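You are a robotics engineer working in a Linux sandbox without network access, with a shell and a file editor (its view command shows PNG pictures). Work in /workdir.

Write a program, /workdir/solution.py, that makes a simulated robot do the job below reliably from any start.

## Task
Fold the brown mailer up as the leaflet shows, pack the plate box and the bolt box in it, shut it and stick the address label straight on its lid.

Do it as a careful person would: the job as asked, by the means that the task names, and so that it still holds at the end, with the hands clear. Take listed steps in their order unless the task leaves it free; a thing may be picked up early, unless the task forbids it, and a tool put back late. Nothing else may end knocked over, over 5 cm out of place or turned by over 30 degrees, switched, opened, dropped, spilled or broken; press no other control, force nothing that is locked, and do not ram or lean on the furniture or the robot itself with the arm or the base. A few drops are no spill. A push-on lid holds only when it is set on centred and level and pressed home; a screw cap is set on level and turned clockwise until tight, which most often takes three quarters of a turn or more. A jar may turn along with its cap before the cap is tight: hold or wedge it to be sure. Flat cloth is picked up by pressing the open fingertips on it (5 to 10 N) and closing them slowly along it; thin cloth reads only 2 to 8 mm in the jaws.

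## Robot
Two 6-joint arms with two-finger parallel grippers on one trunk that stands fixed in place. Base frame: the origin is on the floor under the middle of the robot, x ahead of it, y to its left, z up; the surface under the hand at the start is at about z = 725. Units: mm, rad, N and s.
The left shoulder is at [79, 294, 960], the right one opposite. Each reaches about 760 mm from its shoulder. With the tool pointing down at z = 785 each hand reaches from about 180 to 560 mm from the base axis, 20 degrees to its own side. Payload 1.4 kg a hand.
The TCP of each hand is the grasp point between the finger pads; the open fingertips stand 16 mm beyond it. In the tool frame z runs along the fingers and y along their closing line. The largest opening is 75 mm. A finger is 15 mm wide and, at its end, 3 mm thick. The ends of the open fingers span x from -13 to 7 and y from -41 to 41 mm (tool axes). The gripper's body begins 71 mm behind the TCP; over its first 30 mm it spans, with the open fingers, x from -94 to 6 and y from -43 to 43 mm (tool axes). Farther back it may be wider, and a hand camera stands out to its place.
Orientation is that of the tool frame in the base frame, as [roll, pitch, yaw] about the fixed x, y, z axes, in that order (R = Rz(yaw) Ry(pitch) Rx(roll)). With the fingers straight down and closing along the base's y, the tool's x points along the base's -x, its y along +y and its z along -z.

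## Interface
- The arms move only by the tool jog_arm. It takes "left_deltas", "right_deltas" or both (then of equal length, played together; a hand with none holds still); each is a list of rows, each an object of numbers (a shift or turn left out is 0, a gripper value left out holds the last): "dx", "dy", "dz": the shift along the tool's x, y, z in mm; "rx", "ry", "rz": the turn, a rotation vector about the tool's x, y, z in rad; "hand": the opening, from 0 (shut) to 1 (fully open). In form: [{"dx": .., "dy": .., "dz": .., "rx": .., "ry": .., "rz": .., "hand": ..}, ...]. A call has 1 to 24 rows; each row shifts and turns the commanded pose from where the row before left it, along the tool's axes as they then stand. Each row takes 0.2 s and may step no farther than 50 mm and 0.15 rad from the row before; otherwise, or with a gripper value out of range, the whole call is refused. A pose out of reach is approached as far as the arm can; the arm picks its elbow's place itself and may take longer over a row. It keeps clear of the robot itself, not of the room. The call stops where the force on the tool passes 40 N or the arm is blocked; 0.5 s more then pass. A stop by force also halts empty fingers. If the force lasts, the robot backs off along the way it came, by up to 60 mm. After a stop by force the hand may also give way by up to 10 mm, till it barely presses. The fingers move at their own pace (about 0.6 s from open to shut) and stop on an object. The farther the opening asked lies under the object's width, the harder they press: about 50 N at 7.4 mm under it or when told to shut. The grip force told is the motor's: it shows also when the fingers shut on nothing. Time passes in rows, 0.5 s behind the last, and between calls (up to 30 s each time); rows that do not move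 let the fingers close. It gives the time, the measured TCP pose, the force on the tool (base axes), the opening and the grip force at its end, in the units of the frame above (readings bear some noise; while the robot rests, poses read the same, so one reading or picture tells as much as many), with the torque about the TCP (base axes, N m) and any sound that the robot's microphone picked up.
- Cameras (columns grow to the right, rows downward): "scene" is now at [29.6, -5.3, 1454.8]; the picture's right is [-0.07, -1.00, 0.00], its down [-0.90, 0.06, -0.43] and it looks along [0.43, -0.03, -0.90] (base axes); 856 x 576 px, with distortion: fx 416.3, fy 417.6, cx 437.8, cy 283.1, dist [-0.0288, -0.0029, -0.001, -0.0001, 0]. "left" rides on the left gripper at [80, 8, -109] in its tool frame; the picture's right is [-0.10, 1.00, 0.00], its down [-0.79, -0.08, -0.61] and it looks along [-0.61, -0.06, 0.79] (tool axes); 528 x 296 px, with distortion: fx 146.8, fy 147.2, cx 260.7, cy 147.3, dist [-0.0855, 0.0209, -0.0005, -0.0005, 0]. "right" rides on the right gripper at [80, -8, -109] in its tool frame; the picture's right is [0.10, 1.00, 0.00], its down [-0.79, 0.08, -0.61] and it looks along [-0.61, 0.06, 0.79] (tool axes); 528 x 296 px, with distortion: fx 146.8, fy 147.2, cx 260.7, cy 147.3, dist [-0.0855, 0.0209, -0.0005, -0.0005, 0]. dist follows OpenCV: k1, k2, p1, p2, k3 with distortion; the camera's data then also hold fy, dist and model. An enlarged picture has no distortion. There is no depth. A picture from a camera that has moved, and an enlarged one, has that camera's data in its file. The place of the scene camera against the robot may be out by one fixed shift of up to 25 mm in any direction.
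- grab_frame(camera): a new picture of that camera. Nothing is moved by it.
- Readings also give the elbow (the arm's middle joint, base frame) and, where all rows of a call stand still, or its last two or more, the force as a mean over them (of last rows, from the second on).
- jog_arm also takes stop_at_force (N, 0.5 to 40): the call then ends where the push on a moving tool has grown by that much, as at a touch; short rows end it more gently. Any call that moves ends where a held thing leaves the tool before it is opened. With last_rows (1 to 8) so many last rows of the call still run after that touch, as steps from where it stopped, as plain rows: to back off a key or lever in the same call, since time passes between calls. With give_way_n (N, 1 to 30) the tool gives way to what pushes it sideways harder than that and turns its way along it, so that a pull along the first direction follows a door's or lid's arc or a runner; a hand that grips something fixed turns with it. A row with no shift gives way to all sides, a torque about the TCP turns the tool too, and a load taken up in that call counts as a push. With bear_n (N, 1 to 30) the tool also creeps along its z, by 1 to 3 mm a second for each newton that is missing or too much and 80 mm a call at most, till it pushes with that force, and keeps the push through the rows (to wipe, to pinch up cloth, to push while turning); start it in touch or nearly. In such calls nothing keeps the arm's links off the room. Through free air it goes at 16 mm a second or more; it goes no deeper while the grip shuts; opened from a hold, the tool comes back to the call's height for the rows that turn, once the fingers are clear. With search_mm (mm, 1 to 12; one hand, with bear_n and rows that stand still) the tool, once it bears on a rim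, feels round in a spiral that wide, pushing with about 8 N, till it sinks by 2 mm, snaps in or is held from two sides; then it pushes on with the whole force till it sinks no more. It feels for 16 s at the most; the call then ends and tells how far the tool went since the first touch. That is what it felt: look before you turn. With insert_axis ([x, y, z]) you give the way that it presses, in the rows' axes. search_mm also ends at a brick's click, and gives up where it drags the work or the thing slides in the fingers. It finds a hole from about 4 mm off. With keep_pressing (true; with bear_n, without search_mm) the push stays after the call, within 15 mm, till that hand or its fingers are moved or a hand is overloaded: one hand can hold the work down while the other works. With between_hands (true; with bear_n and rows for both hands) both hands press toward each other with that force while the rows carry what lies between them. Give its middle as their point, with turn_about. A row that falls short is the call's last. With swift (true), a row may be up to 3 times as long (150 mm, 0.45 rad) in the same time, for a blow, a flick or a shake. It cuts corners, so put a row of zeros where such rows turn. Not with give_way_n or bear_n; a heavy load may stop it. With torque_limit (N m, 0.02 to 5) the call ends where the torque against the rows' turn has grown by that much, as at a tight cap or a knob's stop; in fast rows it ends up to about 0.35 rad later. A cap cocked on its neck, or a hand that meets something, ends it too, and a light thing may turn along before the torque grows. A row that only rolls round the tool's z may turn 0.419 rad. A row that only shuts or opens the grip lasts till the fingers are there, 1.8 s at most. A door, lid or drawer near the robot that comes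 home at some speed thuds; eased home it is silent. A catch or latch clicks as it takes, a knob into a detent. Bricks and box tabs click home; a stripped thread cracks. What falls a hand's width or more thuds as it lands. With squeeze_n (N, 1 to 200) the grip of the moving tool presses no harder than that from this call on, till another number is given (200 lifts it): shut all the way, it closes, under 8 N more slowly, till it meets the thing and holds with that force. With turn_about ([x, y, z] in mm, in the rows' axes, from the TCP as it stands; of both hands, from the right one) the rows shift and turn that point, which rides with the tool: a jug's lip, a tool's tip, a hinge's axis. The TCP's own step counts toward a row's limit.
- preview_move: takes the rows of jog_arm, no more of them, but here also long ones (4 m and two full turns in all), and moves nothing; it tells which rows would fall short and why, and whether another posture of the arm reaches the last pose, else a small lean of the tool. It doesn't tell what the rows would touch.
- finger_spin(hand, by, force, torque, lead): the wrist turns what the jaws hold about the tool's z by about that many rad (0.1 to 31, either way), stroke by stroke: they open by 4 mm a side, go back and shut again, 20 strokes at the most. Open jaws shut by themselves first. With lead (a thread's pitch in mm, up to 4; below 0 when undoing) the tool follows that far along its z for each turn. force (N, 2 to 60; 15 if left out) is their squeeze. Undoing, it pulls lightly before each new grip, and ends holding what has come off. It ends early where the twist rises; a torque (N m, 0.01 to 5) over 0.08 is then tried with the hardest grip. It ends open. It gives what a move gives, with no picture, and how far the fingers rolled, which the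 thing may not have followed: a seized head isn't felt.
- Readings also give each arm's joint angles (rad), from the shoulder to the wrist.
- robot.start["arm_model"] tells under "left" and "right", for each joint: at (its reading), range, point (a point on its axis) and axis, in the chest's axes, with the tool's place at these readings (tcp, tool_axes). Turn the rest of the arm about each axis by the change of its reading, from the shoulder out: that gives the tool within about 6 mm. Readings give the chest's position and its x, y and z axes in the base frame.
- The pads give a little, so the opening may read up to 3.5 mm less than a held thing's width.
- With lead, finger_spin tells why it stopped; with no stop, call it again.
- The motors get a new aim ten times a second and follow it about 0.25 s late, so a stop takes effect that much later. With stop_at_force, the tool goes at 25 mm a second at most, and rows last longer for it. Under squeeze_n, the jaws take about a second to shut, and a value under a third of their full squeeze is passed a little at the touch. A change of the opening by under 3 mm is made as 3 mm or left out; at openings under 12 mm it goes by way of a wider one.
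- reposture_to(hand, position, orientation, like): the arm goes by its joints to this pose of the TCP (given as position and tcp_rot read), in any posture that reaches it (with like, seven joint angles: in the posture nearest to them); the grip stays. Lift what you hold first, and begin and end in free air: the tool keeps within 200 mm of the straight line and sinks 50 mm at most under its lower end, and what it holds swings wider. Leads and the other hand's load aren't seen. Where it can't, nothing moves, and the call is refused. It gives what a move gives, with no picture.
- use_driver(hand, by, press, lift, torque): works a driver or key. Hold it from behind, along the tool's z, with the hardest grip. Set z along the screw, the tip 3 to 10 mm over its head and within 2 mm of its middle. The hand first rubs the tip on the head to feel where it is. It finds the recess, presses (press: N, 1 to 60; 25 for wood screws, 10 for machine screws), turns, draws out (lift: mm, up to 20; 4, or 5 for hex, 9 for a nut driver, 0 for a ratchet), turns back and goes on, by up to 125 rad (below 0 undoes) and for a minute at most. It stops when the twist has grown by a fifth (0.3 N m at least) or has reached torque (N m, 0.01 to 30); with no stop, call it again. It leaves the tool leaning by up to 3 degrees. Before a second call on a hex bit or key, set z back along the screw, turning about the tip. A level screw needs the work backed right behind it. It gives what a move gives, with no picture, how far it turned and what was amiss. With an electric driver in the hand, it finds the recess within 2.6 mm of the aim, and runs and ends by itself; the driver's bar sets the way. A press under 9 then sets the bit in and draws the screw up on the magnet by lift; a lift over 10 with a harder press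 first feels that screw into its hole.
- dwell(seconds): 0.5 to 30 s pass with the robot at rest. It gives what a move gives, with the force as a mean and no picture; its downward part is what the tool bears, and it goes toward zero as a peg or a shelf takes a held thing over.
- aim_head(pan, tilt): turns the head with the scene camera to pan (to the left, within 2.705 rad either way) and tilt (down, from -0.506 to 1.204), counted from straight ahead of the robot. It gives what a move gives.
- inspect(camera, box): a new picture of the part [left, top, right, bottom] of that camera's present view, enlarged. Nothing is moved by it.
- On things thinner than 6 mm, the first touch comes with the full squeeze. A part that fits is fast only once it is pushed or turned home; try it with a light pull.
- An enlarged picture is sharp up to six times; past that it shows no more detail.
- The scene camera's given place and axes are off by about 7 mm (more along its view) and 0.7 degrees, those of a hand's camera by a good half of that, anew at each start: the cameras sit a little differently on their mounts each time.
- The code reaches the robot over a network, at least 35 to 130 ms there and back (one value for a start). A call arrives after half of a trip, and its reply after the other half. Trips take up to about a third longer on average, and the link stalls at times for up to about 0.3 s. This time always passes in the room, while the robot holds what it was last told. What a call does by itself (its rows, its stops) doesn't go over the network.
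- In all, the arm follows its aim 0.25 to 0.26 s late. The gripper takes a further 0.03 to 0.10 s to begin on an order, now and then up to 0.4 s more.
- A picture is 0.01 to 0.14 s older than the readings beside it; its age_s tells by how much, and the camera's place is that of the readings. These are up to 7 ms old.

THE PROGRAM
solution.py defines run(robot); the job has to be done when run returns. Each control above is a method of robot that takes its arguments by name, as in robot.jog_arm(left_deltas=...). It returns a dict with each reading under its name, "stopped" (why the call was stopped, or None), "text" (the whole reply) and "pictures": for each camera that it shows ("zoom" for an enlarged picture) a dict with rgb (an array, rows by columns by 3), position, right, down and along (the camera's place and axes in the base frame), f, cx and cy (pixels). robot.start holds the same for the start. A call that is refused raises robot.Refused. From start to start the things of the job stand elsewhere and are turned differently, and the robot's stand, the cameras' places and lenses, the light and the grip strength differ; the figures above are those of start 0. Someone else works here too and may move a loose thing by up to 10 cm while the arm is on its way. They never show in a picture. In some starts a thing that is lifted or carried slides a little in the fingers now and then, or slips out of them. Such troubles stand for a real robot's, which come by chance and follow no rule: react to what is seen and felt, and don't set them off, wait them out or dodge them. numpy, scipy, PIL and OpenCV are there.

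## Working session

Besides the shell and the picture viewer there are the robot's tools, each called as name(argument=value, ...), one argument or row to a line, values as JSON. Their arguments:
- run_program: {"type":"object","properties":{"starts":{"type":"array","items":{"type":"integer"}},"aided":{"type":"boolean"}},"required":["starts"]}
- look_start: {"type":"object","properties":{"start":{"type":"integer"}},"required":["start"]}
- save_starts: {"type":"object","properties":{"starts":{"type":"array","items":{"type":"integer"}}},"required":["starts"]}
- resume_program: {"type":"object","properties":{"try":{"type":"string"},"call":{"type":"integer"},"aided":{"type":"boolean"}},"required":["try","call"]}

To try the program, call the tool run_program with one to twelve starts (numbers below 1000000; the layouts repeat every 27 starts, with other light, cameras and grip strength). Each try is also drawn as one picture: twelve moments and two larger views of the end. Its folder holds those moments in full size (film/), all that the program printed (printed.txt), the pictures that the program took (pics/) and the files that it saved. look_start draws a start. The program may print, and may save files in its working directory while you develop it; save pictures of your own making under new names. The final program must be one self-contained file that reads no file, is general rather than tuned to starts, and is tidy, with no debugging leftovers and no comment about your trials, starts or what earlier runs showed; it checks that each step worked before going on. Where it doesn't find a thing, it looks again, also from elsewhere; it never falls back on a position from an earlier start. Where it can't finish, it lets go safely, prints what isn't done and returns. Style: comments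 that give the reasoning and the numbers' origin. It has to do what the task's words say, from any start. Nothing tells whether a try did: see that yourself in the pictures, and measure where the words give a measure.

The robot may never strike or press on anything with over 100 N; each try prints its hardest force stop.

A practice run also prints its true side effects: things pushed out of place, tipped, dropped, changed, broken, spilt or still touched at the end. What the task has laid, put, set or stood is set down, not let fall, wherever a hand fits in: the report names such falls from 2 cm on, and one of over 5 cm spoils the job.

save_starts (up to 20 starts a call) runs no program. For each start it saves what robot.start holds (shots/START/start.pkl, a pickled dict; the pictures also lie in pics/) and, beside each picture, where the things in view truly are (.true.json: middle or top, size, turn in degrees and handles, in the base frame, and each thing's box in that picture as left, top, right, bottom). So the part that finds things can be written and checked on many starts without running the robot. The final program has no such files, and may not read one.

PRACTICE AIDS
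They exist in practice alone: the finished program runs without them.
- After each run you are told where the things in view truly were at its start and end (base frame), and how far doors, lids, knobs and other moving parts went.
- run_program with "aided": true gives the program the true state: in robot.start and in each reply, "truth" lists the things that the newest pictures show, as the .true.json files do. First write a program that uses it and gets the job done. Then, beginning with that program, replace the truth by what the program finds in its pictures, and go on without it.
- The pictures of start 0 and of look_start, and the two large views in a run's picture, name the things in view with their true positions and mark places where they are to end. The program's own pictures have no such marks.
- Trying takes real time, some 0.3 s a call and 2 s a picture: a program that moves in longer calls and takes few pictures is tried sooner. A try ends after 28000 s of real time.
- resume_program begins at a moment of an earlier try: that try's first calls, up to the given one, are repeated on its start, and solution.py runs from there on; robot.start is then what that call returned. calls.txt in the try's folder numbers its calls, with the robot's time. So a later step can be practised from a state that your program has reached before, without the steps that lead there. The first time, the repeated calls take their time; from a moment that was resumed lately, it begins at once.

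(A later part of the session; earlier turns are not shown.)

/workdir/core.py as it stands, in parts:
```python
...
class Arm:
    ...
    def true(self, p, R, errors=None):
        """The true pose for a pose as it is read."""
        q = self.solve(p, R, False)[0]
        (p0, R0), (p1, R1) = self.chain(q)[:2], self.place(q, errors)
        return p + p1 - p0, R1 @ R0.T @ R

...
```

```bash
cd /workdir && cat devlayer.py dry.py && cat exp.py && cat L build.sh
```

```text
# ================= development layer =================
import os, sys, json, pickle
sys.path.insert(0, '/workdir')
import dev
from dev import log
np.set_printoptions(precision=0, suppress=True, linewidth=200)
Job.dry = 'DRY' in os.environ
TRUTH = {}
SHORT = {'front wall': 'front', 'back wall': 'back', 'outer wall': 'outer', 'wall top': 'top', 'inner wall': 'inner', 'lid wing': 'wing', 'tuck flap': 'tuck'}
def pname(n):
    n = n.replace('brown mailer ', '')
    for a, b in SHORT.items(): n = n.replace(a, b)
    return n
def sname(n): return pname(n).replace('left ', 'L').replace('right ', 'R').replace('front ear', 'fe').replace('back ear', 'be')
class Counted:
    def __init__(s, robot): s._r = robot; s.n = 0; s.start = robot.start; s.Refused = robot.Refused; s.take(robot.start)
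    def take(s, r):
        for t in r.get('truth') or []: TRUTH[t['name']] = t
        if r.get('truth'): LAST[0] = r['truth']
    def __getattr__(s, k):
        f = getattr(s._r, k)
        def g(*a, **kw):
            r = f(*a, **kw); s.n += 1; s.take(r); return r
        return g
VERB = [0]
_jog = Rig.jog
def jog(s, **kw):
    _jog(s, **kw); r = s.reading
    extra = [l for l in r['text'].split('\n') if l and not l.startswith(('left_', 'right_', 'chest', 'time', 'head', 'left joints', 'right joints'))]
    if extra: log(f"{r['time_s']:.0f}s", *[e[:200] for e in extra])
Rig.jog = jog
_go = Rig.go
def go(s, paths, **kw):
    ln = sys._getframe(1); ln = ln.f_back if ln.f_code.co_name in ('play', 'touch', 'press') else ln
    where = f"{ln.f_code.co_name}:{ln.f_lineno}"
    if Job.dry:
        for h, path in paths.items():
            path = path if isinstance(path, list) else [path]
            m = s.margin(h, *stack(path)).min()
            cm = [s.arms[h].command(a) for a in path]
            mc = s.margin(h, np.array([c[0] for c in cm]), np.array([c[1] for c in cm])).min()
            g = min(gap(arm_balls(s.arms[h], *c, a.opening or 0), arm_balls(s.arms[OTHER[h]], *s.commanded[OTHER[h]], s.opening(OTHER[h]))) for a, c in zip(path, cm)) if h == list(paths)[0] else 99
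            if min(m, mc) < 0.08 or g < 15: log('WARN', where, h, f'margin {m:.2f} cmd {mc:.2f} gap {g:.0f}')
    if Job.dry and JOB.mailer is not None and ln.f_code.co_name != 'travel':
        for h, path in paths.items():
            if h == JOB.holding: continue
            path = path if isinstance(path, list) else [path]
            for a in path:
                c, r = s.balls(h, a, a.opening if a.opening is not None else s.opening(h)); far = np.linalg.norm(c - a.point, axis=1) > 50
                for n, cloud in JOB.things.items():
                    d = (cKDTree(cloud).query(c)[0] - r).min()
                    if d < 10: log('NEAR', where, h, n, f'{d:.0f}', JOB.mailer.local(a.point))
                for n in PANELS:
                    d = (cKDTree(JOB.mailer(card_points(JOB.angles, [n]))).query(c[far])[0] - r[far]).min()
                    if d < 6: log('NEAR', where, h, n, f'{d:.0f}', JOB.mailer.local(a.point))
    _go(s, paths, **kw)
    if VERB[0]:
        log(f"{s.reading['time_s']:.0f}s {where}", *[f"{h[0]} e{JOB.mailer.R.T @ (s.tip(h, s.aims[h].at) - s.aims[h].point)} F{JOB.mailer.R.T @ s.force(h)} w{s.opening(h):.0f}" + (f" lag{s.commanded[h][0] - s.read(h)[0]}{np.degrees(rotvec(s.commanded[h][1] @ s.read(h)[1].T))} q{np.degrees(s.reading[h + '_joint angles'])}" if VERB[0] > 1 else '') for h in paths if h != JOB.holding])
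Rig.go = go
def note(s, *t): log('  ', *t)
Job.note = note
STRIP = []; DEC = [0]; ONLY = ['']
def addstrip(rgb, tag):
    im = cv2.resize(np.ascontiguousarray(rgb[:, :, ::-1]), (480, 323), interpolation=cv2.INTER_AREA)
    im = (255 * (im / 255.) ** 0.7).astype('uint8'); cv2.putText(im, f'{len(STRIP)} {tag}', (5, 22), 0, 0.7, (0, 255, 255), 2); STRIP.append(im)
    k = (len(STRIP) - 1) // 12 * 12; L = STRIP[k:]; L = L + [im * 0] * (-len(L) % 4)
    cv2.imwrite(f'strip{k // 12}.jpg', np.vstack([np.hstack(L[i:i + 4]) for i in range(0, len(L), 4)]))
def snap(s, tag='', at=(0, 0, 50), half=120, cam='scene', box=None):
    if s.dry: return
    if cam == 'scene':
        if not hasattr(s, '_scene'): s._scene = s.robot.grab_frame(camera='scene')['pictures']['scene']
        u, v = dev.project(s._scene, s.mailer(*at))[0]; hv = half * 576 / 856
        u = np.clip(u, half, 856 - half); v = np.clip(v, hv, 575 - hv); box = [u - half, v - hv, u + half, v + hv]
    r = s.robot.inspect(camera=cam, box=[int(b) for b in box]) if box is not None else s.robot.grab_frame(camera=cam)
    addstrip(r['pictures']['zoom' if box is not None else cam]['rgb'], tag); tr = r.get('truth') or []
    log(f"SNAP {len(STRIP) - 1} {s.rig.reading['time_s']:.0f}s {tag}:", *sorted(f"{sname(t['name'])}={t['now']:.{DEC[0]}f}" for t in tr if 'now' in t and abs(t['now']) > 1.5 and re.search(ONLY[0], t['name'])),
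        *[f"| {t['centre']} yaw {t['yaw']:.0f} tilt {t['tilt']}" for t in tr if t['name'] == 'brown mailer'],
        *[f"| {t['name'][:5]} {Frame(TRUTH['brown mailer']['centre'], TRUTH['brown mailer']['yaw']).local(t['centre'])} {wrap(2 * (t['yaw'] - TRUTH['brown mailer']['yaw'])) / 2:.1f} t{t.get('tilt')}" for t in tr if t['name'] in WATCH])
WATCH = []
Job.snap = snap
def block(centre, yaw, size):
    g = np.meshgrid(*[np.linspace(-a / 2, a / 2, int(a / 12) + 2) for a in size])
    return Frame(centre, yaw)(np.stack(g, -1).reshape(-1, 3))
def true_look(s, fresh=True):
    if s.dry and s.mailer is not None: return
    if fresh and not s.dry: s.robot.grab_frame(camera='scene')
    t = TRUTH['brown mailer']; s.mailer = Frame([*t['centre'][:2], 725.], t['yaw'])
    for k in ('plate box', 'bolt box'):
        if k in TRUTH: t = TRUTH[k]; s.things[k] = block(t['centre'], t['yaw'], t['size'])
    if 'address label' in TRUTH and 'feeder' not in s.things:
        t = TRUTH['address label']; f = Frame([*t['centre'][:2], 762], t['yaw'])
        s.things['feeder'] = np.vstack([block(f(0, 46, 0), f.yaw, (120, 118, 75)), block(f(0, 0, 38), f.yaw, (90, 75, 1))])
    for n, t in TRUTH.items():
        if 'now' in t: s.angles[pname(n)] = t['now']
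def shift(job, hand, spot, goal, n=8):
    a = job.mailer
    job.slide(hand, spot, [Frame(a.origin + (goal.origin - a.origin) * t, a.yaw + wrap(goal.yaw - a.yaw) * t) for t in np.linspace(0, 1, n)[1:]])
def begin(robot, state=None):
    global JOB
    robot = Counted(robot); robot.start = dict(robot.start)
    if 'arm_model' not in robot.start: robot.start['arm_model'] = pickle.load(open('/workdir/shots/0/start.pkl', 'rb'))['arm_model']
    if 'scene' not in robot.start.get('pictures', {}) or 'left' not in robot.start['pictures']: robot.start['pictures'] = pickle.load(open('/workdir/shots/0/start.pkl', 'rb'))['pictures']
    JOB = job = Job(robot); job.base_calls = 0; job.gauge = None
    if state:
        d = pickle.load(open(state, 'rb'))
        job.rig.commanded = d['cmd']; job.rig.aims = {h: Aim(*a) for h, a in d['aims'].items()}; job.mailer = Frame(*d['mailer']); job.angles = d['angles']; job.things = d['things']; job.blocks = {k: Block(*v) for k, v in d.get('blocks', {}).items()}; job.base_calls = d['n']; job.holding = d.get('holding')
        for h, e in d.get('errors', {}).items(): job.rig.arms[h].errors = e
        job.scene_error = d.get('scene_error', job.scene_error); job.scene = d.get('scene', job.scene); job.rig.mounts = d.get('mounts', job.rig.mounts); job.gauge = d.get('gauge')
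        for k, v in d['truth'].items(): TRUTH.setdefault(k, v)
        if Job.dry: robot._r.set(d['cmd'], d['open'])
    return job
def mark(job, name):
    n = job.base_calls + job.robot.n
    pickle.dump(dict(cmd=job.rig.commanded, aims={h: (a.point, a.R, a.opening, a.force, a.at) for h, a in job.rig.aims.items()}, mailer=(job.mailer.origin, job.mailer.yaw),
                     angles=job.angles, things=job.things, blocks={k: (b.centre, b.R, b.size) for k, b in job.blocks.items()}, n=n, holding=job.holding, errors={h: job.rig.arms[h].errors for h in HANDS}, scene_error=job.scene_error, scene=job.scene, mounts=job.rig.mounts, gauge=job.gauge, truth=TRUTH, open={h: job.rig.opening(h) for h in HANDS}), open(f'{name}.pkl', 'wb'))
    log(f'MARK {name} call {job.robot.n} (+{job.base_calls})')
def overlay(job, view, card, tag=''):
    im = np.ascontiguousarray(view.rgb.astype('uint8')); k = 960 / im.shape[1]; im = cv2.resize(im, None, fx=k, fy=k, interpolation=cv2.INTER_CUBIC)
    keep, points, pixels, normals, on = card.rim(view)
    for p, o in zip(pixels, on): cv2.circle(im, tuple(np.round(((p + .5) * k - .5) * 8).astype(int)), 12, (0, 0, 255) if o else (255, 0, 0), -1, cv2.LINE_AA, 3)
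    addstrip(im, tag)
def shown(job, views, card):
    if SHOW[0]:
        for v in views: overlay(job, v, card, 'look')
    log('      true', *sorted(f"{sname(t['name'])}={t['now']:.0f}" for t in LAST[0] if 'now' in t and abs(t['now']) > 1.5), *[f"| err {job.mailer.origin[:2] - t['centre'][:2]} {wrap(job.mailer.yaw - t['yaw']):.1f} at {t['centre']}" for t in LAST[0] if t['name'] == 'brown mailer'])
SHOW = [1]; LAST = [[]]
Job.shown = shown
_look = Job.look
Job.look = lambda s, *a, **k: 1.0 if s.dry else _look(s, *a, **k)
def true_things(job):
    m, a = job.mailer, dict(job.angles); job.mailer = None; true_look(job, False)
    if m is not None: job.mailer, job.angles = m, a
def tr(job, tag, hand='left', cam=True):
    r = job.rig.reading
    tag = f"{tag} w{r[hand + '_gripper_width']:.0f} F{job.mailer.R.T @ job.rig.force(hand)}"
    if cam: job.snap(tag, cam=hand, box=[170, 90, 360, 218])
    else: job.snap(tag)

TRACE = [1]
Job.trace = lambda job, tag, hand: tr(job, tag, hand, TRACE[0] == 2) if TRACE[0] else None
if Job.dry:
    _pose = Rig.pose
    Rig.pose = lambda s, h: (s.aims[h].tcp, s.aims[h].R) if hasattr(s, 'aims') else _pose(s, h)
def home(job):
    for h in HANDS: job.travel(h, job.home(h))
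def guarded(f):
    def run(robot):
        if Job.dry: return f(robot)
        try: f(robot)
        except Exception as e:
            import traceback
            log('CRASH', repr(e)[:200], *[f'{t.name}:{t.lineno}' for t in traceback.extract_tb(e.__traceback__)][1:])
            try: JOB.snap('crash')
            except Exception: pass
    return run

def seen_block(job, view, block):
    if not SHOW[0] or job.dry: return
    im = np.ascontiguousarray(view.rgb.astype('uint8')); k = 960 / im.shape[1]; im = cv2.resize(im, None, fx=k, fy=k, interpolation=cv2.INTER_CUBIC)
    for p in block.rim(view)[1]: cv2.circle(im, tuple(np.round(((p + .5) * k - .5) * 8).astype(int)), 12, (255, 0, 0), -1, cv2.LINE_AA, 3)
    addstrip(im, 'block')
Job.seen_block = seen_block
if Job.dry:
    fit_block = lambda view, name, block, *a: (block, 1.0, 1.0)
    def dry_survey(job, names):
        for n in names:
            t = TRUTH['address label' if n == 'label' else n]; job.remember(n, Block(t['centre'], yawed(t['yaw']), SIZES[n]))
        return []
    Job.survey = dry_survey
import sys,glob,runpy,os,time
sys.path.insert(0,'/workdir')
from dev import *
class Fake:
    class Refused(Exception): pass
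    def __init__(s,n):
        s.start=pickle.load(open(f'/workdir/shots/{n}/start.pkl','rb'))
        T={t['name']:t for f in glob.glob(f'/workdir/shots/{n}/pics/*.true.json') for t in json.load(open(f))['things']}
        s.start['truth']=list(T.values()); s.r=dict(s.start); s.r.pop('truth')
        s.c={h:pose(s.r,h) for h in('left','right')}; s.n=0; s.r['text']=''; s.rows=0
    def set(s,c,w):
        s.c=dict(c)
        for h in w: s.r[h+'_gripper_width']=w[h]
    def jog_arm(s,**kw):
        s.n+=1
        for h in s.c:
            for i,w in enumerate(kw.get(h+'_deltas',[])):
                p,R=s.c[h]; d=A([w.get(a,0) for a in('dx','dy','dz')]); v=A([w.get(a,0) for a in('rx','ry','rz')])
                assert np.linalg.norm(d)<=50 and np.linalg.norm(v)<=.15
                s.c[h]=p+R@d,R@rot(v); s.r['time_s']+=.2
                if 'hand' in w: s.r[h+'_gripper_width']=75*w['hand']
            p=s.c[h][0].copy(); s.r[h+'_position']=list(p); s.r[h+'_tcp_rot']=list(Ro.from_matrix(s.c[h][1]).as_euler('xyz'))
        s.r['time_s']+=.6
        return dict(s.r)
    def grab_frame(s,camera): return dict(pictures=s.start['pictures'])
    def inspect(s,camera,box): return dict(s.r,pictures={'zoom':s.start['pictures'][camera]})
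    def dwell(s,seconds): s.r['time_s']+=seconds; return dict(s.r)
    def aim_head(s,**k): return dict(s.r)
os.makedirs('/workdir/tmp/dry',exist_ok=True); os.chdir('/workdir/tmp/dry'); os.system('rm -f *'); os.environ['DRY']='1'
f=Fake(int(sys.argv[1])); t=time.time()
try: runpy.run_path('/workdir/solution.py')['run'](f); print('dry ok',f.n,'calls',round(f.r['time_s']),'s; cpu',round(time.time()-t,1))
finally:
    import re
    pat=sys.argv[2] if len(sys.argv)>2 else 'WARN|holder|attempt [0-9][0-9]'; near={}
    for l in open('log.txt'):
        if not re.search(pat,l): continue
        m=re.match(r'NEAR (\w+):(\d+) (\w+) (.*?) (-?\d+) \[',l)
        if m: k=(m[1],m[3],m[4]); near[k]=min(near.get(k,(99,0)),(int(m[5]),int(m[2])))
        else: print(l.rstrip()[:170])
    for k,v in near.items(): print('NEAR',*k,*v)
def lid(job):
    job.robot.inspect(camera='scene', box=[380, 250, 500, 350])
    T = {sname(n): t['now'] for n, t in TRUTH.items() if 'now' in t}
    return f"{T['lid']:.1f}/{T['tuck']:.1f}/{T['back']:.1f}"
@guarded
def run(robot):
    job = begin(robot, '/workdir/runs/100_start10/turned.pkl'); rig = job.rig; DEC[0] = 0; ONLY[0] = 'lid$'; SHOW[0] = 0; TRACE[0] = 0
    R = job.mailer.R.T @ pointing(-35, 15, 145)
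    for y, f, hold, side in ((-30, 10, 0, 0), (-30, 10, 0, 0), (-30, 10, 4, 0), (-30, 10, 0, 3), (-30, 10, 0, -3), (-30, 10, 0, 5), (-30, 10, 0, -5), (-30, 10, 0, 0), (-30, 10, 20, 0)):
        aim = Aim((0, y, 65), R, 0).placed(job.mailer)
        job.travel('left', aim.moved(35 * UP))
        rig.go({'left': [aim.moved(6 * UP), aim, aim.moved(0, force=-f * UP)]}, step=8)
        if side: rig.go({'left': aim.moved(0, force=job.mailer.R @ vec(0, side, -f))}, step=8)
        if hold: rig.wait(hold)
        out = [lid(job)]
        job.let_go('left', 45)
        for t in (0, 1, 3, 10):
            if t: rig.wait(t)
            out.append(lid(job))
        log(y, f, hold, side, *out)
#!/bin/bash
W=${W:-170} /workdir/last.sh 400 | grep -v '^ *travel' | sed 's/, 72[0-9].0. yaw//; s/ tilt 0//; s/\. / /g; s/  */ /g; s/; the commanded pose is now the measured one//' | tail -${1:-60}
#!/bin/bash
# ./build.sh exp.py : core + dev layer + experiment -> solution.py
cd /workdir; cat src/[a-y]_*.py > core.py
if [ -n "$1" ]; then cat core.py devlayer.py $1 > solution.py; else cat core.py src/z_*.py > solution.py; fi
```

```bash
cd /workdir && cat src/d_see.py
```

```text
# ---------------------------------------------------------------- pictures

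class View:
    """A picture with its camera. `balls` are the parts of the robot that may hide things in it."""

    def __init__(self, picture, balls, error=(np.eye(3), np.zeros(3))):
        rgb = cv2.GaussianBlur(picture["rgb"].astype(np.float32), (0, 0), 0.7)
        total = rgb.sum(-1) + 30
        # Card differs from table and robot by its warm hue, in shadows too; its faces differ by light.
        self.rgb, self.warm, self.light = rgb, (rgb[..., 0] - rgb[..., 2]) / total, np.log(total)
        self.size = vec(rgb.shape[1], rgb.shape[0])
        u, _, v = np.linalg.svd(np.column_stack([picture[k] for k in ("right", "down", "along")]))
        self.told = np.array(picture["position"], float), u @ v
        self.eye, self.R, self.balls = error[0] @ self.told[0] + error[1], error[0] @ self.told[1], balls
        self.focal, self.centre = vec(picture["f"], picture.get("fy", picture["f"])), vec(picture["cx"], picture["cy"])
        self.dist = np.array(picture.get("dist", np.zeros(5)), float)

    def project(self, points):
        p = (points - self.eye) @ self.R
        x, y = np.moveaxis(p[..., :2] / np.maximum(p[..., 2:], 1e-3), -1, 0)
        k1, k2, p1, p2, k3 = self.dist
        r2 = x * x + y * y
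        g = 1 + np.minimum(r2, 6) * (k1 + np.minimum(r2, 6) * k2)
        bent = np.stack([x * g + 2 * p1 * x * y + p2 * (r2 + 2 * x * x), y * g + p1 * (r2 + 2 * y * y) + 2 * p2 * x * y], -1)
        return np.clip(self.centre + self.focal * bent, -9999, 9999)

    def rays(self, pixels):
        seen = (np.asarray(pixels, float).reshape(-1, 1, 2) - self.centre) / self.focal
        flat = cv2.undistortPointsIter(seen, np.eye(3), self.dist, None, None, (3, 30, 1e-6)).reshape(-1, 2)
        return unit(np.c_[flat, np.ones(len(flat))] @ self.R.T)

    def on_level(self, pixels, z):
        rays = self.rays(pixels)
        return self.eye + rays * ((z - self.eye[2]) / rays[:, 2:])

    def sample(self, image, pixels):
        """The image's values at pixels of shape (rows, columns, 2)."""
        return cv2.remap(image, pixels.astype(np.float32), None, cv2.INTER_LINEAR, borderMode=cv2.BORDER_REPLICATE)

    def shows(self, points, margin=4):
        """Which points lie in the picture, with no part of the robot before them."""
        pixels, sight = self.project(points), points - self.eye
        inside = ((pixels > 4) & (pixels < self.size - 5)).all(-1) & (sight @ self.R[:, 2] > 15)
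        centres, radii = self.balls[0] - self.eye, self.balls[1] + margin
        far = np.linalg.norm(centres, axis=1) > radii + 12      # the camera's own housing hides nothing
        centres, radii, length = centres[far], radii[far], np.linalg.norm(sight, axis=-1)[:, None]
        along = np.clip(sight @ centres.T / length, 0, length)
        squared = (centres ** 2).sum(1) - 2 * along * (sight @ centres.T / length) + along ** 2
        return inside & (squared > radii ** 2).all(1)

    def move(self, shift, rotation):
        self.eye, self.R = self.eye + shift, turn(rotation) @ self.R

    def error(self):
        """The rigid motion from where the camera was said to be to where it is now taken to be."""
        Q = self.R @ self.told[1].T
        return Q, self.eye - Q @ self.told[0]

    def gradient(self, points, normals):
        """How the points' pictures move along the picture's `normals` per mm in space."""
        steps = self.project(points[:, None] + 0.1 * np.eye(3)) - self.project(points)[:, None]
        return (steps * normals[:, None]).sum(-1) / 0.1

    def profiles(self, image, pixels, normals, reach):
        """The image's slope across edges, from `reach` pixels inside to as many outside."""
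        across = np.arange(-reach - 1, reach + 2)[:, None] * normals[:, None]
        along = normals[:, None, ::-1] * (1, -1)
        values = sum(self.sample(image, pixels[:, None] + across + k * along) for k in (-1.5, 0, 1.5)) / 3
        return values[:, 2:] - values[:, :-2]


def peaks(strength, reach):
    """The place (pixels from the middle) and height of the best peak in each row, near ones preferred."""
    offsets = np.arange(-reach, reach + 1)
    top = np.zeros_like(strength)
    top[:, 1:-1] = strength[:, 1:-1] * (strength[:, 1:-1] >= np.maximum(strength[:, :-2], strength[:, 2:]))
    best = np.clip((np.minimum(top, 4) * np.exp(-0.7 * (offsets / reach) ** 2)).argmax(1), 1, 2 * reach - 1)
    a, b, c = (strength[np.arange(len(best)), best + k] for k in (-1, 0, 1))
    return offsets[best] + np.clip(0.5 * (c - a) / np.maximum(2 * b - a - c, 1e-6), -1, 1), top[np.arange(len(best)), best]


# ---------------------------------------------------------------- seeing the mailer

NAMES = list(PANELS)
CREASES = NAMES[1:]


def _outlines(pitch=5):
    """Points along every panel's outline: panel, place, outward direction; and the panels as a map."""
    rows, chart = [], np.zeros((len(NAMES), 900, 1000), np.uint8)
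    for i, name in enumerate(NAMES):
        outline = np.array(PANELS[name][3], float)
        cv2.fillPoly(chart[i], [np.round((outline + (250, 135)) * 2).astype(np.int32)], 1)
        sense = np.sign(cv2.contourArea(outline.astype(np.float32), True))
        for a, b in zip(outline, np.roll(outline, -1, 0)):
            count = int(np.linalg.norm(b - a) / pitch) + 1
            out = sense * unit(b - a)[::-1] * (1, -1)
            rows += [(i, *(a + (b - a) * (k + 0.5) / count), 0, *out, 0) for k in range(count)]
    rows = np.array(rows)
    return rows[:, 0].astype(int), rows[:, 1:4], rows[:, 4:], chart


RIM_PANEL, RIM_POINT, RIM_OUT, CHART = _outlines()
# CARRIES[i, j]: turning crease j moves panel i.
CARRIES = np.zeros((len(NAMES), len(NAMES)), bool)
for _i, _name in enumerate(NAMES[1:], 1):
    CARRIES[_i] = CARRIES[NAMES.index(PANELS[_name][0])] | (np.arange(len(NAMES)) == _i)


class Card:
    """The mailer in a given place and shape, as a camera would see it."""

    def __init__(self, frame, angles):
        poses = panel_poses(angles)
        self.frame, self.angles = frame, angles
        self.R = np.array([frame.R @ poses[name][0] for name in NAMES])
        self.t = np.array([frame(poses[name][1]) for name in NAMES])

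    def cast(self, eye, rays):
        """Distances along the rays to every panel (inf for a miss), as rays by panels."""
        origin = np.einsum("pji,pj->pi", self.R, eye - self.t)
        way = np.einsum("pji,nj->npi", self.R, rays)
        distance = -origin[:, 2] / (way[..., 2] + 1e-12)
        cell = np.clip((origin[:, :2] + way[..., :2] * distance[..., None] + (250, 135)) * 2 + 0.5, 0, (999, 899)).astype(int)
        hit = CHART[np.arange(len(NAMES)), cell[..., 1], cell[..., 0]] * (distance > 0)
        return np.where(hit, distance, np.inf)

    def rim(self, view):
        """The outline points that show as edges: their numbers, places, pixels and outward normals
        in the picture, and whether other card lies behind them."""
        R = self.R[RIM_PANEL]
        points = np.einsum("nij,nj->ni", R, RIM_POINT) + self.t[RIM_PANEL]
        out, face = np.einsum("nij,nj->ni", R, RIM_OUT), R[..., 2]
        rays = unit(points - view.eye)
        aside = unit(np.cross(rays, np.cross(face, out)) + 1e-9)
        aside *= np.sign((aside * out).sum(1, keepdims=True))
        # Of the card's two faces, the one that reaches farther out makes the outline.
        points = points + CARD / 2 * np.sign((aside * face).sum(1, keepdims=True)) * face
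        length = np.linalg.norm(points - view.eye, axis=1)
        keep = np.flatnonzero(view.shows(points) & (np.abs((rays * face).sum(1)) > 0.08))
        points, aside, length, panel = points[keep], aside[keep], length[keep], RIM_PANEL[keep]
        inside = self.cast(view.eye, unit(points - 2.5 * aside - view.eye))
        inside[np.arange(len(keep)), panel] = np.inf
        outside = self.cast(view.eye, unit(points + 3 * aside - view.eye))
        behind, depth = outside.argmin(1), outside.min(1)
        flush = (np.abs(depth - length) < 12) & (np.abs((self.R[behind, :, 2] * face[keep]).sum(1)) > 0.9)
        good = (inside.min(1) > length - 5) & (depth > length - 8) & ~flush & ((behind != panel) | np.isinf(depth))
        keep, points, aside = keep[good], points[good], aside[good]
        pixels = view.project(points)
        along = unit(view.project(points + np.cross(face, out)[keep]) - pixels + 1e-9)
        normals = along[:, ::-1] * (1, -1)
        normals *= np.sign(((view.project(points + aside) - pixels) * normals).sum(1, keepdims=True))
        return keep, points, pixels, normals, np.isfinite(depth[good])

    def edges(self, view, reach):
        """The rim, and for each of its points how edge-like the picture is along its normal (1: just so)."""
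        keep, points, pixels, normals, on_card = self.rim(view)
        if not len(keep):
            return keep, points, normals, np.zeros((0, 2 * reach + 1))
        # Across a card's edge the hue falls by about 0.08 within two pixels, the light changes by 10 % or more.
        hue = -view.profiles(view.warm, pixels, normals, reach) / 0.025
        light = np.abs(view.profiles(view.light, pixels, normals, reach)) / 0.05
        return keep, points, normals, np.where(on_card[:, None], np.minimum(light, 2 + 0.1 * light), hue)

    def motion(self, keep, points):
        """How the points move with x, y, yaw and each crease angle (mm per mm or degree)."""
        axis = np.array([self.R[i] @ vec(PANELS[n][2][1], -PANELS[n][2][0], 0) for i, n in enumerate(CREASES, 1)])
        pivot = np.array([self.R[i] @ vec(*PANELS[n][1], 0) + self.t[i] for i, n in enumerate(CREASES, 1)])
        folds = np.cross(axis, points[:, None] - pivot) * CARRIES[RIM_PANEL[keep], 1:, None]
        spin = np.cross(UP, points - self.frame.origin)[:, None]
        return np.concatenate([np.tile(np.eye(3)[:2], (len(keep), 1, 1)), np.radians(spin), np.radians(folds)], 1)


def fit_card(views, card, slack, reaches=(16, 12, 8, 5, 4, 3, 3)):
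    """Fits place and shape of the card, and the cameras' poses, to the edges in the views.
    `slack` gives how uncertain each is: "place" and "camera" as (mm, degrees), creases in degrees.
    Returns the card, the share of its outline that was found, and the remaining covariance."""
    mm, deg = slack.get("place", (0, 0))
    prior = [mm, mm, deg] + [slack.get(name, 0) for name in CREASES]
    own = len(prior)
    prior = np.array(prior + list(np.repeat(slack.get("camera", (0, 0)), 3)) * len(views), float) + 1e-4
    moved = np.zeros(len(prior))
    for reach in reaches:
        rows, errors, found = [], [], []
        for i, view in enumerate(views):
            keep, points, normals, strength = card.edges(view, reach)
            offset, height = peaks(strength, reach)
            slope = view.gradient(points, normals)
            row = np.zeros((len(keep), len(prior)))
            row[:, :own] = (card.motion(keep, points) * slope[:, None]).sum(-1)
            row[:, own + 6 * i:own + 6 * i + 6] = np.c_[-slope, np.radians(np.cross(slope, points - view.eye))]
            # The outline is known to about 1 mm, and its picture to half a pixel.
            noise = np.hypot(0.5, np.linalg.norm(slope, axis=1))
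            rows.append((row / noise[:, None])[height > 1])
            errors.append((offset / noise)[height > 1])
            found.append((height > 1) & (np.abs(offset) < 1.5 * noise))
        rows, errors, step = np.vstack(rows), np.concatenate(errors), np.zeros(len(prior))
        for scale in np.linspace(max(reach / 2, 1), max(reach / 6, 0.8), 4):
            # Neighbouring points err together, so four of them count as one.
            weight = 0.25 / (1 + ((errors - rows @ step) / scale) ** 2) ** 2
            normal = (rows.T * weight) @ rows + np.diag(prior ** -2.0)
            step = np.linalg.solve(normal, (rows.T * weight) @ errors - moved / prior ** 2)
        moved += step
        frame = Frame(card.frame.origin + vec(*step[:2], 0), card.frame.yaw + step[2])
        card = Card(frame, {n: card.angles.get(n, 0.0) + d for n, d in zip(CREASES, step[3:])})
        for view, part in zip(views, step[own:].reshape(-1, 6)):
            view.move(part[:3], np.radians(part[3:]))
    found = np.concatenate(found)
    return card, found.sum() / (len(found) + 10), np.linalg.inv(normal)


class Map:
    """A view redrawn as if from straight above, for things at height z; rows run along x, columns along y."""

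    LOW, HIGH = vec(140, -700), vec(900, 800)

    def __init__(self, view, z, cell):
        self.cell, self.z = cell, z
        x, y = np.meshgrid(*[np.arange(a, b, cell) for a, b in zip(self.LOW, self.HIGH)], indexing="ij")
        self.points = np.stack([x, y, 0 * x + z], -1)
        pixels = view.project(self.points)
        self.rgb, self.warm = view.sample(view.rgb, pixels), view.sample(view.warm, pixels)
        self.seen = view.shows(self.points.reshape(-1, 3)).reshape(x.shape)
        # Most of this part before the robot is bare table, which gives the camera's colour cast.
        self.middle = self.seen & (x > 320) & (x < 680) & (np.abs(y) < 550)


def locate_card(view, angles, z):
    """Searches the whole table for the card in the given shape, by its brown outline."""
    chart = Map(view, z + CARD, 4)
    warm = chart.warm - np.percentile(chart.warm[chart.middle], 35)
    brown = (np.clip(warm / 0.03 - 2, -1, 1) * chart.seen * (warm < 0.25)).astype(np.float32)
    best, half = (-np.inf,), 100
    for yaw in range(-180, 180, 4):
        points = Frame(vec(400, 0, z), yaw)(card_points(angles))
        shadow = view.on_level(view.project(points), z + CARD)[:, :2] - (400, 0)
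        mask = np.zeros((2 * half + 1,) * 2, np.uint8)
        mask[tuple(np.clip(np.round(shadow / chart.cell).astype(int) + half, 0, 2 * half).T)] = 1
        mask = cv2.morphologyEx(mask, cv2.MORPH_CLOSE, np.ones((6, 6)))
        kernel = 2.0 * mask - cv2.dilate(mask, np.ones((13, 13)))
        score = cv2.filter2D(brown, -1, kernel.astype(np.float32), borderType=cv2.BORDER_CONSTANT) / np.abs(kernel).sum()
        cell = np.unravel_index(score.argmax(), score.shape)
        if score[cell] > best[0]:
            best = score[cell], Frame(chart.points[cell] - CARD * UP, yaw)
    return best


class Calibration:
    """Finds the errors of both arms' readings from hand pictures of the flat blank. The blank's own place
    is part of the answer, so that hands and scene camera end up in one frame."""

    def __init__(self, rig, frame):
        self.rig, self.first, self.shots = rig, frame, []
        self.slack = np.r_[Arm.SLACK, Arm.SLACK, 15, 15, 1]
        self.found = np.zeros(len(self.slack))

    def frame(self, found=None):
        x, y, yaw = (self.found if found is None else found)[-3:]
        return Frame(self.first.origin + vec(x, y, 0), self.first.yaw + yaw)

    def errors(self, hand, found):
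        return found[:-3].reshape(2, -1)[HANDS.index(hand)]

    def add_view(self, hand, view, covariance):
        """Adds a hand picture whose pose has been fitted to the blank."""
        read, eye, R = self.rig.read(hand), self.frame().local(view.eye), self.frame().R.T @ view.R
        # Play in the joints adds about half a millimetre and a fifth of a degree to the picture's own doubt.
        white = np.linalg.inv(np.linalg.cholesky(covariance + np.diag(np.repeat((0.5, 0.2), 3) ** 2)))

        def miss(found):
            (Q, t), frame = self.rig.camera_error(hand, read, self.errors(hand, found)), self.frame(found)
            return white @ np.r_[frame(eye) - Q @ view.told[0] - t, np.degrees(rotvec(frame.R @ R @ (Q @ view.told[1]).T))]
        return self.add(miss)

    def add_touch(self, hand):
        """Adds that the hand's fingertips now stand on the blank."""
        read = self.rig.read(hand)

        def miss(found):
            p, R = self.rig.arms[hand].true(*read, self.errors(hand, found))
            return vec(((p + R @ TIP)[2] - self.first.origin[2] - CARD) / 0.5)
        return self.add(miss)

    def add(self, miss):
        """Takes in a function that gives a measurement's misses in standard deviations."""
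        here = miss(self.found)
        self.shots.append((miss, np.array([miss(self.found + 0.01 * d) - here for d in np.diag(self.slack)]).T / 0.01))
        slopes = np.vstack([slope for _, slope in self.shots])
        for scale in (50, 10, 6, 6):
            misses = [miss(self.found) for miss, _ in self.shots]
            weight = np.concatenate([0 * m + 1 / (1 + m @ m / scale ** 2) for m in misses])
            step = np.linalg.solve((slopes.T * weight) @ slopes + np.eye(len(self.slack)),
                                   (slopes.T * weight) @ np.concatenate(misses) + self.found / self.slack)
            self.found = self.found - step * self.slack
        for hand in HANDS:
            self.rig.arms[hand].errors = self.errors(hand, self.found)
        return np.array([np.linalg.norm(m) for m in misses])
```

View /workdir/start0/pics/000_scene.png

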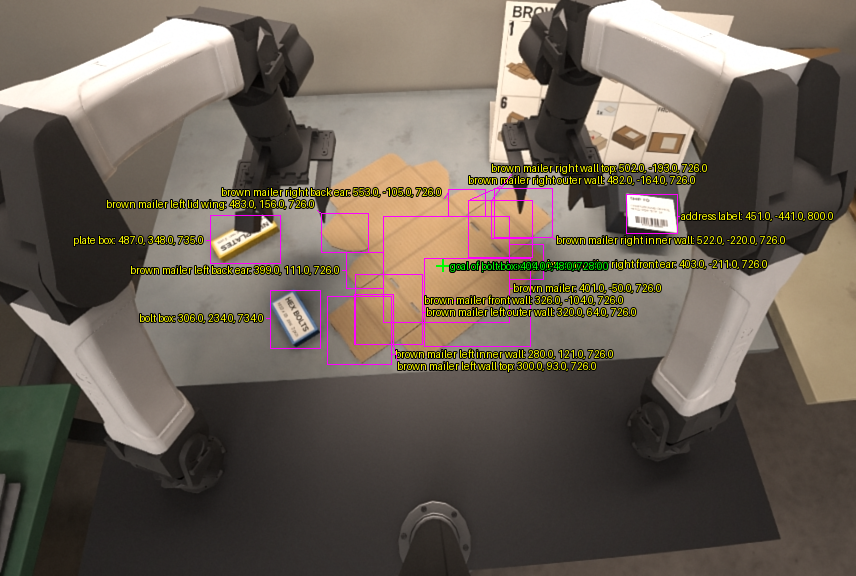

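```bash
cd /workdir && cat maps.py && python3 maps.py; ls -la tmp/maps.jpg; python3 -c "
import json,glob
for n in (0,):
    for f in glob.glob(f'shots/{n}/pics/*scene*.true.json'):
        d=json.load(open(f))
        for t in d['things']: print({k:v for k,v in t.items() if k not in ('box',)})
" | cut -c1-220
```

```text
from dev import *
import glob
# top views of all layouts: scene picture warped to the table plane
tiles=[]
for n in range(27):
    c=loadpic(f'shots/{n}/pics/000_scene.png')
    s=3.2
    X,Y=np.meshgrid(np.arange(900,100,-s),np.arange(700,-600,-s),indexing='ij')
    uv=project(c,np.c_[X.ravel(),Y.ravel(),np.full(X.size,727)]).astype('f4').reshape(*X.shape,2)
    im=cv2.remap(np.ascontiguousarray(c['rgb'][:,:,::-1]),uv,None,cv2.INTER_LINEAR)
    im=(255*(im/255.)**0.7).astype('uint8')
    px=lambda p:(int((700-p[1])/s),int((900-p[0])/s))
    T={t['name']:t for f in glob.glob(f'shots/{n}/pics/*.true.json') for t in json.load(open(f))['things']}
    for k,col in(('plate box',(0,255,255)),('bolt box',(255,100,0)),('address label',(0,0,255)),('brown mailer',(0,255,0))):
        if k in T:
            t=T[k]; R=Rz(t['yaw']); P=[A(t['centre'])+R@[a*t['size'][0]/2,b*t['size'][1]/2,0] for a,b in((1,1),(1,-1),(-1,-1),(-1,1))]
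            cv2.polylines(im,[A([px(p) for p in P])],True,col,1)
            if k=='brown mailer': cv2.line(im,px(t['centre']),px(A(t['centre'])+R@[0,295,0]),col,1)
    for y in(300,-300): cv2.circle(im,px([60,y]),int(490/s),(255,255,255),1)
    cv2.putText(im,str(n),(5,22),0,0.7,(0,255,255),2); tiles.append(im)
tiles.append(im*0)
cv2.imwrite('tmp/maps.jpg',np.vstack([np.hstack(tiles[i:i+4]) for i in range(0,28,4)]))
-rw-r--r-- 1 agent agent 909299 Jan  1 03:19 tmp/maps.jpg
{'name': 'brown mailer', 'centre': [401.0, -50.0, 726.0], 'size': [216.0, 123.0, 3.0], 'yaw': -55.0, 'tilt': 0, 'foot_top_z': [725.0, 728.0]}
{'name': 'plate box', 'centre': [487.0, 348.0, 735.0], 'size': [125.0, 46.0, 20.0], 'yaw': 123.0, 'tilt': 0, 'foot_top_z': [725.0, 745.0]}
{'name': 'brown mailer inside', 'top': [404.0, -48.0, 728.0], 'size': [172.0, 96.0], 'yaw': -55.0}
{'name': 'bolt box', 'centre': [306.0, 234.0, 734.0], 'size': [95.0, 50.0, 19.0], 'yaw': -149.0, 'tilt': 0, 'foot_top_z': [725.0, 744.0]}
{'name': 'address label', 'centre': [451.0, -441.0, 800.0], 'size': [90.0, 75.0, 0.0], 'yaw': -102.0, 'tilt': 0, 'foot_top_z': [800.0, 801.0]}
{'name': 'brown mailer right front ear', 'centre': [403.0, -211.0, 726.0], 'handles': [[419.0, -227.0, 726.0]], 'moves': 'turns', 'axis': [-0.82, -0.58, 0.0], 'pivot': [386.0, -190.0, 726.0], 'now': -0.0, 'shut_open': [9
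{'name': 'brown mailer left back ear', 'centre': [399.0, 111.0, 726.0], 'handles': [[383.0, 127.0, 726.0]], 'moves': 'turns', 'axis': [0.82, 0.58, 0.0], 'pivot': [417.0, 90.0, 726.0], 'now': 0.0, 'shut_open': [90.0, 0.0]
{'name': 'brown mailer left lid wing', 'centre': [483.0, 156.0, 726.0], 'handles': [[480.0, 181.0, 726.0]], 'moves': 'turns', 'axis': [0.82, 0.58, 0.0], 'pivot': [494.0, 135.0, 726.0], 'now': 0.0, 'shut_open': [90.0, 0.0
{'name': 'brown mailer right outer wall', 'centre': [482.0, -164.0, 726.0], 'moves': 'turns', 'axis': [-0.82, -0.58, 0.0], 'pivot': [464.0, -138.0, 726.0], 'now': 0.0, 'shut_open': [90.0, 0.0]}
{'name': 'brown mailer front wall', 'centre': [326.0, -104.0, 726.0], 'moves': 'turns', 'axis': [-0.58, 0.82, 0.0], 'pivot': [351.0, -86.0, 726.0], 'now': 0.0, 'shut_open': [90.0, 0.0]}
{'name': 'brown mailer right wall top', 'centre': [502.0, -193.0, 726.0], 'moves': 'turns', 'axis': [-0.82, -0.58, 0.0], 'pivot': [500.0, -190.0, 726.0], 'now': 0.0, 'shut_open': [90.0, 0.0]}
{'name': 'brown mailer left inner wall', 'centre': [280.0, 121.0, 726.0], 'handles': [[267.0, 140.0, 726.0]], 'moves': 'turns', 'axis': [0.82, 0.58, 0.0], 'pivot': [298.0, 95.0, 726.0], 'now': 0.0, 'shut_open': [90.0, 0.
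{'name': 'brown mailer left wall top', 'centre': [300.0, 93.0, 726.0], 'moves': 'turns', 'axis': [0.82, 0.58, 0.0], 'pivot': [302.0, 90.0, 726.0], 'now': 0.0, 'shut_open': [90.0, 0.0]}
{'name': 'brown mailer left outer wall', 'centre': [320.0, 64.0, 726.0], 'moves': 'turns', 'axis': [0.82, 0.58, 0.0], 'pivot': [339.0, 38.0, 726.0], 'now': 0.0, 'shut_open': [90.0, 0.0]}
{'name': 'brown mailer right inner wall', 'centre': [522.0, -220.0, 726.0], 'handles': [[536.0, -239.0, 726.0]], 'moves': 'turns', 'axis': [-0.82, -0.58, 0.0], 'pivot': [504.0, -195.0, 726.0], 'now': 0.0, 'shut_open': [9
{'name': 'brown mailer right back ear', 'centre': [553.0, -105.0, 726.0], 'handles': [[562.0, -125.0, 726.0]], 'moves': 'turns', 'axis': [-0.82, -0.58, 0.0], 'pivot': [538.0, -81.0, 726.0], 'now': 0.0, 'shut_open': [90.0
```

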